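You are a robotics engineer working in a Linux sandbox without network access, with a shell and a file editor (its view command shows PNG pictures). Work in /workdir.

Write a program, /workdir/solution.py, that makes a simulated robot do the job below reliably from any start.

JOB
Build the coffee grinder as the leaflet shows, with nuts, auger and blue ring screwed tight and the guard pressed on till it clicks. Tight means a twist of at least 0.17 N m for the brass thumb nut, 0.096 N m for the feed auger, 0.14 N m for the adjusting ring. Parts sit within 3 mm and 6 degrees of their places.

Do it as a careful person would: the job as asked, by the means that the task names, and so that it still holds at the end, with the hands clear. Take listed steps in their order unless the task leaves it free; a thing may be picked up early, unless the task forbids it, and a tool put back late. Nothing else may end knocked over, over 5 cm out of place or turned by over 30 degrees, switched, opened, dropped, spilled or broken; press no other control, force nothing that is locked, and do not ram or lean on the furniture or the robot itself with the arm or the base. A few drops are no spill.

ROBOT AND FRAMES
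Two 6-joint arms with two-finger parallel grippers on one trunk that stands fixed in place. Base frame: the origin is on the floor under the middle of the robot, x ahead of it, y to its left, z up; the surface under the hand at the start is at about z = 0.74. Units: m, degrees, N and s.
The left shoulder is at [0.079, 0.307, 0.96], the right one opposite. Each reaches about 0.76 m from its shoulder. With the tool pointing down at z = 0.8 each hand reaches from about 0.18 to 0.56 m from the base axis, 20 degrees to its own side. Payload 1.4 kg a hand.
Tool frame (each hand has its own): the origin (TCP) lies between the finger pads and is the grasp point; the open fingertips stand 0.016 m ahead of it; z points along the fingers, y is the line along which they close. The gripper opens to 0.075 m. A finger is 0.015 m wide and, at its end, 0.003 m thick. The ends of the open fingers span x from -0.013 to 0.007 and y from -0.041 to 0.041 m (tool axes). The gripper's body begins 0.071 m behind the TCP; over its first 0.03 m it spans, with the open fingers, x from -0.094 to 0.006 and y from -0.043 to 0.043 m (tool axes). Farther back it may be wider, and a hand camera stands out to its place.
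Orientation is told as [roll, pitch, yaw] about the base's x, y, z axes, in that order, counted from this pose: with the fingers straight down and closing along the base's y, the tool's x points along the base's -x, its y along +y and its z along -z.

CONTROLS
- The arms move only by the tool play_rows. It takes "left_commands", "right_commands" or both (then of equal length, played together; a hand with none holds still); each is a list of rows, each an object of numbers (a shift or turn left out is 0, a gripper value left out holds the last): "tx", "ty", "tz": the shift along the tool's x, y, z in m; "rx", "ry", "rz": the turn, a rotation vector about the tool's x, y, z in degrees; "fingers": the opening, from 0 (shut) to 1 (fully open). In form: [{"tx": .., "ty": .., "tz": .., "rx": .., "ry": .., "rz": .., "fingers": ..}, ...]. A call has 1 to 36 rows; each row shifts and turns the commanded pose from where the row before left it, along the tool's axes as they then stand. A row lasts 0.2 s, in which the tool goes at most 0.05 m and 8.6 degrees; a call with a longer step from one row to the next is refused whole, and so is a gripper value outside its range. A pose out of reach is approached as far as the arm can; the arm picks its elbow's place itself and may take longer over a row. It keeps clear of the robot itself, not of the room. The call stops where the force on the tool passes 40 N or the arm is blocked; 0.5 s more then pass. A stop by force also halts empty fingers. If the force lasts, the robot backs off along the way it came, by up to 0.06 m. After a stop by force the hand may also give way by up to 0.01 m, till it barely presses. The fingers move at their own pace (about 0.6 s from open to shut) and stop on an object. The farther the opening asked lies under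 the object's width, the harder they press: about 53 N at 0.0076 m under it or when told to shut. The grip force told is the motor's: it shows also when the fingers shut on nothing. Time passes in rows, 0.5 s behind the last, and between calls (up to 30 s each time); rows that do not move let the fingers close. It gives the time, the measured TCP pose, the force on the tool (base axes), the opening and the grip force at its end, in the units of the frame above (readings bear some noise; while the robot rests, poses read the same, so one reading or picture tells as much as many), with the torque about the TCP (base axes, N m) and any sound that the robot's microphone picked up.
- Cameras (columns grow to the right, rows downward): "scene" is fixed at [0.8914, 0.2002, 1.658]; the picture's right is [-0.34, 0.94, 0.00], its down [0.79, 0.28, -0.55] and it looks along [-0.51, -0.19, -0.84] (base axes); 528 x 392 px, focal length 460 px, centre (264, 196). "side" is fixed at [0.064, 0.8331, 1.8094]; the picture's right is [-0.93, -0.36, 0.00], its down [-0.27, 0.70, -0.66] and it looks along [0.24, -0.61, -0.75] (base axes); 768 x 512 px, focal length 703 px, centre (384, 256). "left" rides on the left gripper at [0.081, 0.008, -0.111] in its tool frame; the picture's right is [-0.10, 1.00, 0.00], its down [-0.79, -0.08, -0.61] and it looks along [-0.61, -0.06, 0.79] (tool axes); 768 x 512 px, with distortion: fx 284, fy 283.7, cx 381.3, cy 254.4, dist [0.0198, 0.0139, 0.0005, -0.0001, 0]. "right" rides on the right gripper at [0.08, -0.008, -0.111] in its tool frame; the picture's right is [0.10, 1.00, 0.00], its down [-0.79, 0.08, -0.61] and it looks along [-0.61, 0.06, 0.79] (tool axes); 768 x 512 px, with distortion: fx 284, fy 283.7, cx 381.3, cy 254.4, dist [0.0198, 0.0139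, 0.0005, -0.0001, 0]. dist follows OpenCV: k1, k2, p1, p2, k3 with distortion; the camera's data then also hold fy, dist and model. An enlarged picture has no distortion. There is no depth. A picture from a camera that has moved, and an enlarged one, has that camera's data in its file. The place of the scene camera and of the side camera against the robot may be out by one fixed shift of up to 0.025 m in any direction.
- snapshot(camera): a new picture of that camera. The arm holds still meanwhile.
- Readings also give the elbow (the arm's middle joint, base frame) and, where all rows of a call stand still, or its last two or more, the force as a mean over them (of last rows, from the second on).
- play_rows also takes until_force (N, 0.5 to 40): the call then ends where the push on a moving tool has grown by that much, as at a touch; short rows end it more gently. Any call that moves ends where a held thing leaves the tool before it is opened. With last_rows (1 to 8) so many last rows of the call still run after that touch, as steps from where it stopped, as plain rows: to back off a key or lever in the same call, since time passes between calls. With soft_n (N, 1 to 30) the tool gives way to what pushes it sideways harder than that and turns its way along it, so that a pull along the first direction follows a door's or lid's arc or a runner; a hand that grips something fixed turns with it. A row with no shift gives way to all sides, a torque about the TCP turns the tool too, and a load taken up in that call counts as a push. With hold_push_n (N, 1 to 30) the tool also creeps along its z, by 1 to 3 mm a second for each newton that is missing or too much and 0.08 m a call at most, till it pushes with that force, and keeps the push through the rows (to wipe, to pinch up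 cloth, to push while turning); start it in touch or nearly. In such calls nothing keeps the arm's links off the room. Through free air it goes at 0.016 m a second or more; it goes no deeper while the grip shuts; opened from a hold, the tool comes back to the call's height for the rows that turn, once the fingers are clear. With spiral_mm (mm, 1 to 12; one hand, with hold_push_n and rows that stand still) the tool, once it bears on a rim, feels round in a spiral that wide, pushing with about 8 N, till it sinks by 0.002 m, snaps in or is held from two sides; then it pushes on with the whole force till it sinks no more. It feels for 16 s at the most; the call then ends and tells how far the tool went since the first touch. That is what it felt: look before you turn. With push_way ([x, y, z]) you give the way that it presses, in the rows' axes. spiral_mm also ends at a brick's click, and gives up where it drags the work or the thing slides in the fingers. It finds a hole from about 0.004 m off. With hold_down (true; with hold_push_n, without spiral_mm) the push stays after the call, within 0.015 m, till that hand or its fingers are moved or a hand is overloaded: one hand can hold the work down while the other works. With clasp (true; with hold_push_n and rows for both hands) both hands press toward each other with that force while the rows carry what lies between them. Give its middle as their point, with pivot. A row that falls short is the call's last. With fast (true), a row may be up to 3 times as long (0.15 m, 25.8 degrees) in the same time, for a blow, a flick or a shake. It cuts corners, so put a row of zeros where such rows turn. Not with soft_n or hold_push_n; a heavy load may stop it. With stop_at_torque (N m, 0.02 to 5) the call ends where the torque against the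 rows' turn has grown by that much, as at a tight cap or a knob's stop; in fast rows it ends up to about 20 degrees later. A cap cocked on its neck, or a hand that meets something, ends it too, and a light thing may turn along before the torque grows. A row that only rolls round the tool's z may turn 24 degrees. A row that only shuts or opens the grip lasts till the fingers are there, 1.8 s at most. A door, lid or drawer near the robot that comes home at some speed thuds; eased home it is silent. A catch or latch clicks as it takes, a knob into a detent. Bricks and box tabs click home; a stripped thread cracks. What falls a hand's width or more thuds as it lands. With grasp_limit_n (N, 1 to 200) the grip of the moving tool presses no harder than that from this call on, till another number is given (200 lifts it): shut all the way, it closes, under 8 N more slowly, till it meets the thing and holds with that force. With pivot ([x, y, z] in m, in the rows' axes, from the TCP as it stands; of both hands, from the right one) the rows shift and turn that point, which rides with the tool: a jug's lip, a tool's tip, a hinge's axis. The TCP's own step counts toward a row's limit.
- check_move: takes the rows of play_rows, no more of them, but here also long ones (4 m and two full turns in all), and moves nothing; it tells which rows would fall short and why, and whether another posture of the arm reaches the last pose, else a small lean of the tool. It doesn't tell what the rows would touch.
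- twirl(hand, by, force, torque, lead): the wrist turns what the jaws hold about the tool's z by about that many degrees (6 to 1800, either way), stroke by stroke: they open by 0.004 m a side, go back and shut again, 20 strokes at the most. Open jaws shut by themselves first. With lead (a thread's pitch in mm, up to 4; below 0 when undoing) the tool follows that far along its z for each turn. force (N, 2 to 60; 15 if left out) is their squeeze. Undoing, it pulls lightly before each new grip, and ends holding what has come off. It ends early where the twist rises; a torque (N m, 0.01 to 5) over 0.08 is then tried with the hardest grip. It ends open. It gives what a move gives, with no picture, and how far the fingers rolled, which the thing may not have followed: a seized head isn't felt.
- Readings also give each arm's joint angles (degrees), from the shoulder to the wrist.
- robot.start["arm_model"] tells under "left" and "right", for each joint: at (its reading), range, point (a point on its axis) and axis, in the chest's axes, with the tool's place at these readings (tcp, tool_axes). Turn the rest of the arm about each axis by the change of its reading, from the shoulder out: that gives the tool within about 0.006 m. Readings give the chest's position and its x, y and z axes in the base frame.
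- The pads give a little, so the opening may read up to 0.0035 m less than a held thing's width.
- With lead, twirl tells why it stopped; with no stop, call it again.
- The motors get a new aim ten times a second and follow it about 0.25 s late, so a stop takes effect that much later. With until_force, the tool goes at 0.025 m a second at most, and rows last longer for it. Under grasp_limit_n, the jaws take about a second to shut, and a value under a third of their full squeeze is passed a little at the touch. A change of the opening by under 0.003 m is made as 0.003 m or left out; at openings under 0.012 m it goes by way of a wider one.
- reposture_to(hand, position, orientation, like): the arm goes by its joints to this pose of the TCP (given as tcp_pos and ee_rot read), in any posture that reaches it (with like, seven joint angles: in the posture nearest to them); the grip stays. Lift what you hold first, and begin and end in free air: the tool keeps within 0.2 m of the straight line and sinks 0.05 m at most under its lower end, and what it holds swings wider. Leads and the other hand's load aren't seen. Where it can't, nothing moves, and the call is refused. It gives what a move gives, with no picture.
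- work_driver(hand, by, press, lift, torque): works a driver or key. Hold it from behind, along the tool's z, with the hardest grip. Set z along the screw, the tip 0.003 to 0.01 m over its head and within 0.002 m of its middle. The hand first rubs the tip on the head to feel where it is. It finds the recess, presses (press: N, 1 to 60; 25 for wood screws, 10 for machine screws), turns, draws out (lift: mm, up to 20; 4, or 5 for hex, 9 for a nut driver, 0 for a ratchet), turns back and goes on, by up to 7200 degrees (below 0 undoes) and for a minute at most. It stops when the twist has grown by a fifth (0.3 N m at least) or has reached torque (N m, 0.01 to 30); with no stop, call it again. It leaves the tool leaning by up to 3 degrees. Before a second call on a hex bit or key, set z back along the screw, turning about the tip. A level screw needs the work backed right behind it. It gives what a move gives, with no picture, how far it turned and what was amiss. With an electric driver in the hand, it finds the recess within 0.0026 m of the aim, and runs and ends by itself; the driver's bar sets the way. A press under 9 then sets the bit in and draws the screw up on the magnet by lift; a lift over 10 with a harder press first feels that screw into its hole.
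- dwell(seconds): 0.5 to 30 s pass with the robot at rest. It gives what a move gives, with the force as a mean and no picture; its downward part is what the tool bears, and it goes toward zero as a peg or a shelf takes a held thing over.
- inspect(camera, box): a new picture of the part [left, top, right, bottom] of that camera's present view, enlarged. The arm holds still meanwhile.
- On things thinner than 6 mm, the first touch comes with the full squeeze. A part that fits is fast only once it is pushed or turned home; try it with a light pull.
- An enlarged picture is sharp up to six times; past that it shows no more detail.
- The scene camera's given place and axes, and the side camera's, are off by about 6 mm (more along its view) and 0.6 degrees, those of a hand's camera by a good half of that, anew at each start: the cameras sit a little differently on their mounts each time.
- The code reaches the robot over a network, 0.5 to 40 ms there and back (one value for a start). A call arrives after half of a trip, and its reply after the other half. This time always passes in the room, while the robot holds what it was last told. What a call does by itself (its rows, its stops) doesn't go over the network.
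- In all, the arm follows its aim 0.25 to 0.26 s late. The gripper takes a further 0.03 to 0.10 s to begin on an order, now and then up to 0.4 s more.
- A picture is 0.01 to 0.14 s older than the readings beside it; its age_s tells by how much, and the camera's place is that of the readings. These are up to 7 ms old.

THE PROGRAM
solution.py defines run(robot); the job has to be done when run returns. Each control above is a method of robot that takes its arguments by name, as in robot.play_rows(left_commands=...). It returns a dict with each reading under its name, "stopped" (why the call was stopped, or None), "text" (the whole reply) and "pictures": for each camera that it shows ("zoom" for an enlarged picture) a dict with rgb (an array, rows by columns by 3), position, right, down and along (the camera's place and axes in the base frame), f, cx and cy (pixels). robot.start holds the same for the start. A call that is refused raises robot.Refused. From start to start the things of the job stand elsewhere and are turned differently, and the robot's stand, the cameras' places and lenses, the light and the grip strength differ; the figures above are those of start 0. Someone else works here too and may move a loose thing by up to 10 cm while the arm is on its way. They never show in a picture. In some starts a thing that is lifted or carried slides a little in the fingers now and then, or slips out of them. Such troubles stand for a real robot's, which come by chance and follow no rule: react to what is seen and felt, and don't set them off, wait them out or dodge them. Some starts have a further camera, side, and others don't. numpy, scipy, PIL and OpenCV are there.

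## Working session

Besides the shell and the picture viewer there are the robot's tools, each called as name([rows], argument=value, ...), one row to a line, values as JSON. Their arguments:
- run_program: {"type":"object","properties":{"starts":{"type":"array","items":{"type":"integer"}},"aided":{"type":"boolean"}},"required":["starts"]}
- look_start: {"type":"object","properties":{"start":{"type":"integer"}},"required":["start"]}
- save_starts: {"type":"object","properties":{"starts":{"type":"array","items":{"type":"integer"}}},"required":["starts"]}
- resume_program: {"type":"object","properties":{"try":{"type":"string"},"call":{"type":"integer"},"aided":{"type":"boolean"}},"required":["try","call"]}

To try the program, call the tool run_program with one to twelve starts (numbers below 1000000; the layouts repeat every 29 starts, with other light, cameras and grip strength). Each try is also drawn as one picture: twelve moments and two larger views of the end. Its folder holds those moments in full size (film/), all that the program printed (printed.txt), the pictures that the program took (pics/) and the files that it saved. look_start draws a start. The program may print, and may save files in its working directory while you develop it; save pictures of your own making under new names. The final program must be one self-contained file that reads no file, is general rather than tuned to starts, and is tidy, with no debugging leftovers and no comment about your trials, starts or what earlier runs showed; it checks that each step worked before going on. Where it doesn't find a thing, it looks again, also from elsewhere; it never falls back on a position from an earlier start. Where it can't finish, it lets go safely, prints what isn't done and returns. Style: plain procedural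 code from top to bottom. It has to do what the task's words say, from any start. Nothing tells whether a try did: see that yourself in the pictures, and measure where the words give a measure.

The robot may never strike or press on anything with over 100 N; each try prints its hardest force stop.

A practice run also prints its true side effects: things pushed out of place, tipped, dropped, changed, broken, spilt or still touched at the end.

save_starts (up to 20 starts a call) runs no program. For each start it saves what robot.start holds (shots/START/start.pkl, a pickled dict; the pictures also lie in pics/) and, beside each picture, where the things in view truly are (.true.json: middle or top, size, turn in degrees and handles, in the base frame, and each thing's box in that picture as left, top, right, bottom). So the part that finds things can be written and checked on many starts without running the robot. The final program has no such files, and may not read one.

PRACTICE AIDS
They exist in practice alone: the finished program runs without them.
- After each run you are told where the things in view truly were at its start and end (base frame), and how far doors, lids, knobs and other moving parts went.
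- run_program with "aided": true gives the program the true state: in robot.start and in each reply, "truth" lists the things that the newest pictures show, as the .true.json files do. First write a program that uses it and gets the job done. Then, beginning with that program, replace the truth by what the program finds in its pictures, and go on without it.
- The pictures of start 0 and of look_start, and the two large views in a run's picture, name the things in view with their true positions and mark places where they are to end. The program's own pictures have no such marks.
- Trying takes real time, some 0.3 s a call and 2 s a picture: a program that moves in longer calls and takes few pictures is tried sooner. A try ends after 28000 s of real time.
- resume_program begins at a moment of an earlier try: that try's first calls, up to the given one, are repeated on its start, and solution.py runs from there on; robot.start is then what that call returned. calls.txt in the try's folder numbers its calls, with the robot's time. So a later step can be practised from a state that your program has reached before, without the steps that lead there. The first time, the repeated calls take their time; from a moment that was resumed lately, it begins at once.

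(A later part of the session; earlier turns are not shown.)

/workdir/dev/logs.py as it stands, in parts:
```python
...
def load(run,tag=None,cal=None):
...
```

```bash
cd /workdir; cat runs/024*/printed.txt | cut -c1-200 | sed -n '25,100p'; ls runs/024*/pics | tail -4; python3 -c "
import json;d=json.load(open('shots/0/pics/000_scene.true.json'));print(json.dumps(d)[:1500])"
```

```text
752 t1267 r1555   settle 3 moves from [5.8 2.  1.3] to 2.3 [4.1 1.5 1.1] [ 0.07 -0.35  0.04]
753 t1270 r1560   shut F [0.9 0.2 0.1] T [ 0.03 -0.01  0.01] open 32.8 grip 6
757 t1276 r1574   settle 0 moves from [1.6 1.1 0.4] to 0.3 [1.6 1.1 0.4] [ 0.22 -0.34  0.25]
759 t1278 r1578   let go at z -1.3 F [-1.9 -1.5  1.2] T [-0.01  0.01 -0.03] open 32.8 grip 6
766 t1289 r1592 study hopper gasket 0.62 moved [ 1.7 -3.6 -0.1] at [308.1  63.4 744.9] tilt 1
766 t1289 r1593 take hopper gasket l c2.6 [l10 r0 y-1]->[l10 r0 y0] stop 2 w49 g[ 1. -0. 21.] to [488 114 844]
772 t1297 r1602   settle 3 moves from [ 1.9 -1.  -0.1] to 0.4 [ 0.3  0.1 -0.9] [ 0.02 -0.06  0.66]
773 t1298 r1603   settle 0 moves from [-0.4  1.  -0.5] to 0.7 [-0.4  1.  -0.5] [ 0.1  -0.03  0.07]
774 t1300 r1607   shut F [0.9 0.1 0.2] T [-0.01 -0.03  0.05] open 32.2 grip 6
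779 t1306 r1626  held 0.25 views [0.56 0.61] grasp change [-1.7 -0.4  2.1] [-0.88 -6.38  0.17] base [ 0.1  0.3 -1.1] tilt 0.1 spin 0.1
784 t1322 r1660   settle 4 moves from [-1.8 -0.2 -2. ] to 0.9 [ 0.5 -0.3  2.6] [ 0.13 -0.22 -1.78]
786 t1324 r1666   sink 8.4 went [-1.   0.3 -6.5] F [-1.2  0.9 -1.2] T [-0.02  0.03 -0.01] open 32.2 grip 6
786 t1324 r1666   entered True [-0.1  0.   0.9] entry 5.0
789 t1327 r1686   let go at z 85.8 F [ 3.4 -2.1  0.4] T [-0.01  0.03  0.02] open 32.2 grip 7
793 t1330 r1705  seated hopper gasket h -0.8 sc 0.59 [0.51 0.56] [-0.6  1.   0.4] tilt 0.8 spin -120.5 | TRUE [-1.  -0.2] z 85-95 tilt 0 yaw 71
793 t1330 r1707 press hopper gasket l lean 15
796 t1337 r1717  seated hopper gasket h -0.9 sc 0.57 [0.49 0.57] [-0.6  1.   0.3] tilt 0.9 spin -120.5 | TRUE [-1.  -0.2] z 85-95 tilt 0 yaw 71
799 t1345 r1730   settle 1 moves from [-3.4  0.6 -6.4] to 0.4 [-0.  -0.1 -1. ] [ 0.17 -0.09 -0.67]
801 t1348 r1748   push [-0.   -0.   -5.33] F [0.  0.1 3.7] T [0.03 0.04 0.05] open 40.0 grip 0 off [1.2 0.  1. ] [-0.16 -0.2   0.19] z 111.2
802 t1349 r1759   push [ -0.    -0.   -10.67] F [ 1.2 -1.   7.7] T [ 0.02  0.03 -0.02] open 40.0 grip 0 off [ 0.5  0.3 -0.1] [-0.11 -0.1   0.19] z 110.1
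803 t1350 r1771   push [ -0.  -0. -16.] F [ 0.2 -0.7 11. ] T [ 0.04 -0.02  0.01] open 40.0 grip 0 off [0.2 0.5 0.5] [-0.08 -0.02  0.19] z 109.6
808 t1353 r1795  seated hopper gasket h -0.9 sc 0.55 [0.5  0.58] [-0.6  1.   0.3] tilt 0.9 spin -120.4 | TRUE [-1.  -0.2] z 85-95 tilt 0 yaw 71
808 t1353 r1798 CHECKPOINT hopper gasket cpu 68
812 t1366 r1816 study finger guard 0.66 moved [ 0.9 -0.5  0.8] at [ 514.  -215.8  761.1] tilt 0
812 t1366 r1818 take finger guard r c1.1 [l14 r0 y0]->[l14 r0 y0] stop 0 w16 g[ 4. -0. 24.] to [314  74 764]
818 t1375 r1830   settle 3 moves from [1.2 1.8 0.2] to 4.9 [6.7 2.4 5.8] [-0.53  0.72 -0.18]
822 t1380 r1839   settle 3 moves from [5.8 2.6 0.9] to 3.3 [5.8 2.4 1.3] [-0.15  0.7   0.36]
823 t1382 r1842   shut F [2.1 1.2 2. ] T [-0.09  0.04  0.02] open 14.9 grip 17
830 t1393 r1868   settle 2 moves from [ 1.9  1.7 -2.5] to 1.2 [ 2.2  1.6 -2.4] [-0.4   0.06  0.46]
832 t1396 r1872   let go at z 1.5 F [0.8 1.  3.1] T [-0.05  0.03  0.  ] open 14.9 grip 16
839 t1406 r1891 study finger guard 0.64 moved [ 3.4 -0.6  4. ] at [317.2  73.7 755.8] tilt 0
839 t1406 r1892 take finger guard l c1.2 [l14 r0 y0]->[l14 r0 y0] stop 0 w16 g[ 4. -0. 24.] to [489 114 853]
843 t1412 r1901   settle 1 moves from [1.2 0.8 1.4] to 0.6 [ 0.3 -0.5  1.4] [-0.17 -0.42 -0.04]
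845 t1415 r1904   settle 1 moves from [-1.8  0.9 -0.6] to 0.4 [-0.2 -0.1 -0.5] [-0.35 -0.21 -0.31]
846 t1416 r1905   shut F [ 0.7 -0.5  0.5] T [ 0.01  0.   -0.02] open 14.9 grip 17
851 t1422 r1927  held 0.51 views [0.52 0.59] grasp change [-3.3 -0.5  2.6] [-0.49  0.15  0.31] base [-0.2 -0.2 -1. ] tilt 0.2 spin 0.1
852 t1433 r1951   settle 1 moves from [-1.9  0.2 -5.9] to 1.0 [-0.5 -0.1  0.2] [-1.09 -0.79 -0.61]
855 t1437 r1981   sink 10.8 went [-1.3  0.6 -7.9] F [-0.7  0.7  1.8] T [ 0.   -0.05  0.03] open 14.8 grip 17
858 t1438 r2003  held 0.42 views [0.52 0.54] grasp change [ 0.2 -0.1 -0.2] [-0.77 -0.85  0.42] base [ 0.1  0.2 -0.1] tilt 0.0 spin -0.1
858 t1438 r2006   entered False [0.3 0.1 4.3] entry 5.0
861 t1448 r2101  held 0.46 views [0.54 0.56] grasp change [-0.3  0.2  0.2] [ 0.73  0.41 -0.41] base [-0.1  0.5  1. ] tilt 0.1 spin -0.0
867 t1462 r2128   settle 6 moves from [ 2.1 -1.5  0.6] to 0.8 [-0.4  0.1 -0.6] [-1.14 -1.39 -0.56]
870 t1465 r2153   sink 11.6 went [-1.8  0.8 -8.8] F [ 0.2 -0.1  1.5] T [ 0.01 -0.04 -0.01] open 14.8 grip 16
873 t1466 r2165  held 0.47 views [0.55 0.54] grasp change [ 0.2 -0.1 -0.3] [-0.11 -0.53  0.07] base [ 0.1 -0.5 -0.8] tilt 0.1 spin 0.1
873 t1466 r2167   entered False [-0.3  0.4  3.2] entry 5.0
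876 t1471 r2200  held 0.45 views [0.55 0.56] grasp change [0.1 0.1 0.1] [-0.05 -0.49  0.03] base [0.1 0.3 0.6] tilt 0.1 spin 0.1
883 t1482 r2217   settle 7 moves from [ 5.7 -2.4  0.2] to 0.8 [ 0.1 -0.2  0.5] [-1.27 -1.42  0.13]
886 t1486 r2238   sink 10.5 went [-1.9  0.6 -7.2] F [-0.1  0.3  2. ] T [ 0.03 -0.02  0.01] open 14.8 grip 17
889 t1487 r2250  held 0.49 views [0.52 0.51] grasp change [-0.4  0.1  0. ] [ 0.03  0.79 -0.01] base [-0.3 -0.2 -0.6] tilt 0.3 spin -0.4
889 t1487 r2251   entered False [0.4 0.2 3.5] entry 5.0
892 t1491 r2285  held 0.47 views [0.52 0.53] grasp change [ 0.1 -0.   0.1] [-0.06  0.01  0.04] base [0.3 0.3 1. ] tilt 0.2 spin 0.0
900 t1504 r2308   settle 8 moves from [ 2.9 -0.3 -1.1] to 1.5 [-0.5  0.4 -1.7] [-2.02 -2.68  0.89]
903 t1508 r2331   sink 12.7 went [ -1.8   0.5 -10.2] F [-0.5 -0.2  2.1] T [-0.03 -0.04 -0.02] open 14.9 grip 17
906 t1509 r2346  held 0.47 views [0.52 0.53] grasp change [-0.3 -0.2 -0.2] [ 0.19 -1.89 -0.1 ] base [-0.4 -0.3 -0.9] tilt 0.1 spin 0.1
906 t1509 r2347   entered False [0.3 0.1 3.3] entry 5.0
909 t1514 r2397  held 0.47 views [0.51 0.54] grasp change [-0.3  0.4  0.1] [ 0.54  0.35 -0.31] base [0.3 0.7 1.4] tilt 0.1 spin 0.0
917 t1527 r2421   settle 8 moves from [ 1.2 -1.8 -2.5] to 1.5 [-0.4  0.4  0.3] [-0.75 -2.89 -1.4 ]
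919 t1529 r2442   sink 10.7 went [-0.9  0.5 -8.8] F [-2.8  0.6  2.4] T [-0.05 -0.09  0.02] open 14.9 grip 18
919 t1529 r2442   entered True [-0.3 -0.6  0.9] entry 5.0
922 t1532 r2468   let go at z 91.5 F [ 1.2 -0.7  0.8] T [ 0.03  0.04 -0.03] open 14.9 grip 17
926 t1534 r2474  seated finger guard h 1.8 sc 0.40 [0.45 0.5 ] [-0.7  1.2  3. ] tilt 1.1 spin -120.5 | TRUE [0. 0.] z 91-115 tilt 0 yaw 67
926 t1534 r2475 press finger guard l lean 15
929 t1538 r2482  seated finger guard h 1.7 sc 0.43 [0.45 0.48] [-0.8  1.   3. ] tilt 1.4 spin -120.4 | TRUE [0. 0.] z 91-115 tilt 0 yaw 67
931 t1543 r2490   settle 0 moves from [-0.5  0.3  0.6] to 0.5 [-0.5  0.3  0.6] [ 0.04 -0.36 -0.43]
933 t1546 r2507   push [-0.  -0.  -5.5] F [0.6 0.5 3.6] T [0.01 0.01 0.02] open 46.0 grip 0 off [-1.6  0.7 -0.1] [ 0.04  0.33 -0.08] z 116.5
934 t1547 r2515   push [ -0.  -0. -11.] F [ 0.7 -0.3  8.8] T [0.01 0.04 0.02] open 46.0 grip 0 off [-1.8  0.8  0. ] [ 0.06  0.35 -0.1 ] z 115.5
935 t1548 r2523   push [ -0.   -0.  -16.5] F [-0.2  0.3 12. ] T [ 0.01 -0.01 -0.02] open 46.0 grip 0 off [-2.3  1.  -0.2] [ 0.    0.23 -0.1 ] z 114.3
936 t1549 r2532   push [ -0.  -0. -22.] F [-0.7  0.7 16.2] T [ 0.01  0.01 -0.01] open 46.0 grip 0 off [-2.7  1.2 -0.1] [ 0.2   0.69 -0.1 ] z 113.2
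937 t1550 r2540   push [ -0.   -0.  -27.5] F [ 0.5 -1.  18.5] T [0.03 0.01 0.03] open 46.0 grip 0 off [-3.   1.3  0.2] [ 0.09  0.43 -0.1 ] z 112.3
938 t1552 r2547   push [ -0.  -0. -33.] F [-0.4  1.3 23.1] T [ 0.    0.03 -0.03] open 46.0 grip 0 off [-4.   1.8 -1.5] [ 0.26  0.8  -0.11] z 109.9
943 t1555 r2567  seated finger guard h 0.7 sc 0.41 [0.46 0.51] [-0.6  1.   2. ] tilt 1.1 spin -120.4 | TRUE [0. 0.] z 90-114 tilt 0 yaw 68
943 t1555 r2568 FAILED the finger guard isn't home @ fit_part
Traceback (most recent call last):
  File "solution.py", line 2301, in run
    try: fit_part(kind,n)
         ~~~~~~~~^^^^^^^^
997_zoom.json
997_zoom.png
998_zoom.json
998_zoom.png
{"time_s": 0.0, "things": [{"name": "grinder base", "centre": [0.524, 0.005, 0.779], "size": [0.19, 0.14, 0.078], "yaw": -103.0, "tilt": 0, "foot_top_z": [0.74, 0.818], "box": [178, 227, 288, 323]}, {"name": "drive gear", "centre": [0.329, 0.128, 0.755], "size": [0.061, 0.061, 0.019], "yaw": 47.0, "tilt": 12, "foot_top_z": [0.737, 0.773], "box": [301, 203, 327, 227]}, {"name": "grinding chamber", "centre": [0.521, 0.24, 0.772], "size": [0.158, 0.099, 0.049], "yaw": -90.0, "tilt": 0, "foot_top_z": [0.748, 0.797], "box": [302, 280, 377, 326]}, {"name": "felt washer", "centre": [0.431, 0.18, 0.757], "size": [0.03, 0.03, 0.005], "yaw": -90.0, "tilt": 0, "foot_top_z": [0.755, 0.76], "box": [317, 251, 331, 265]}, {"name": "paddle wheel", "centre": [0.421, 0.26, 0.759], "size": [0.05, 0.05, 0.008], "yaw": -90.0, "tilt": 0, "foot_top_z": [0.755, 0.763], "box": [349, 254, 373, 276]}, {"name": "cone burr", "centre": [0.308, 0.252, 0.757], "size": [0.034, 0.034, 0.018], "yaw": 65.0, "tilt": 0, "foot_top_z": [0.748, 0.765], "box": [360, 215, 376, 230]}, {"name": "short spring", "centre": [0.307, -0.367, 0.755], "size":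 [0.01, 0.01, 0.014], "yaw": -58.0, "tilt": 0, "foot_top_z": [0.748, 0.762]}, {"name": "short spring", "centre": [0.386, -0.335, 0.755], "size": [0.01, 0.01, 0.014], "yaw": 170.0, "tilt": 0, "foot_top_z": [0.748, 0.762]}, {"name": "short spring", "centre": [0.576, -0.291, 0.755], "size": [0.01, 0.01, 0.014], "yaw": -106.0, "tilt": 0, "foot_top_z": [0.748, 0.762], "box": [96
```

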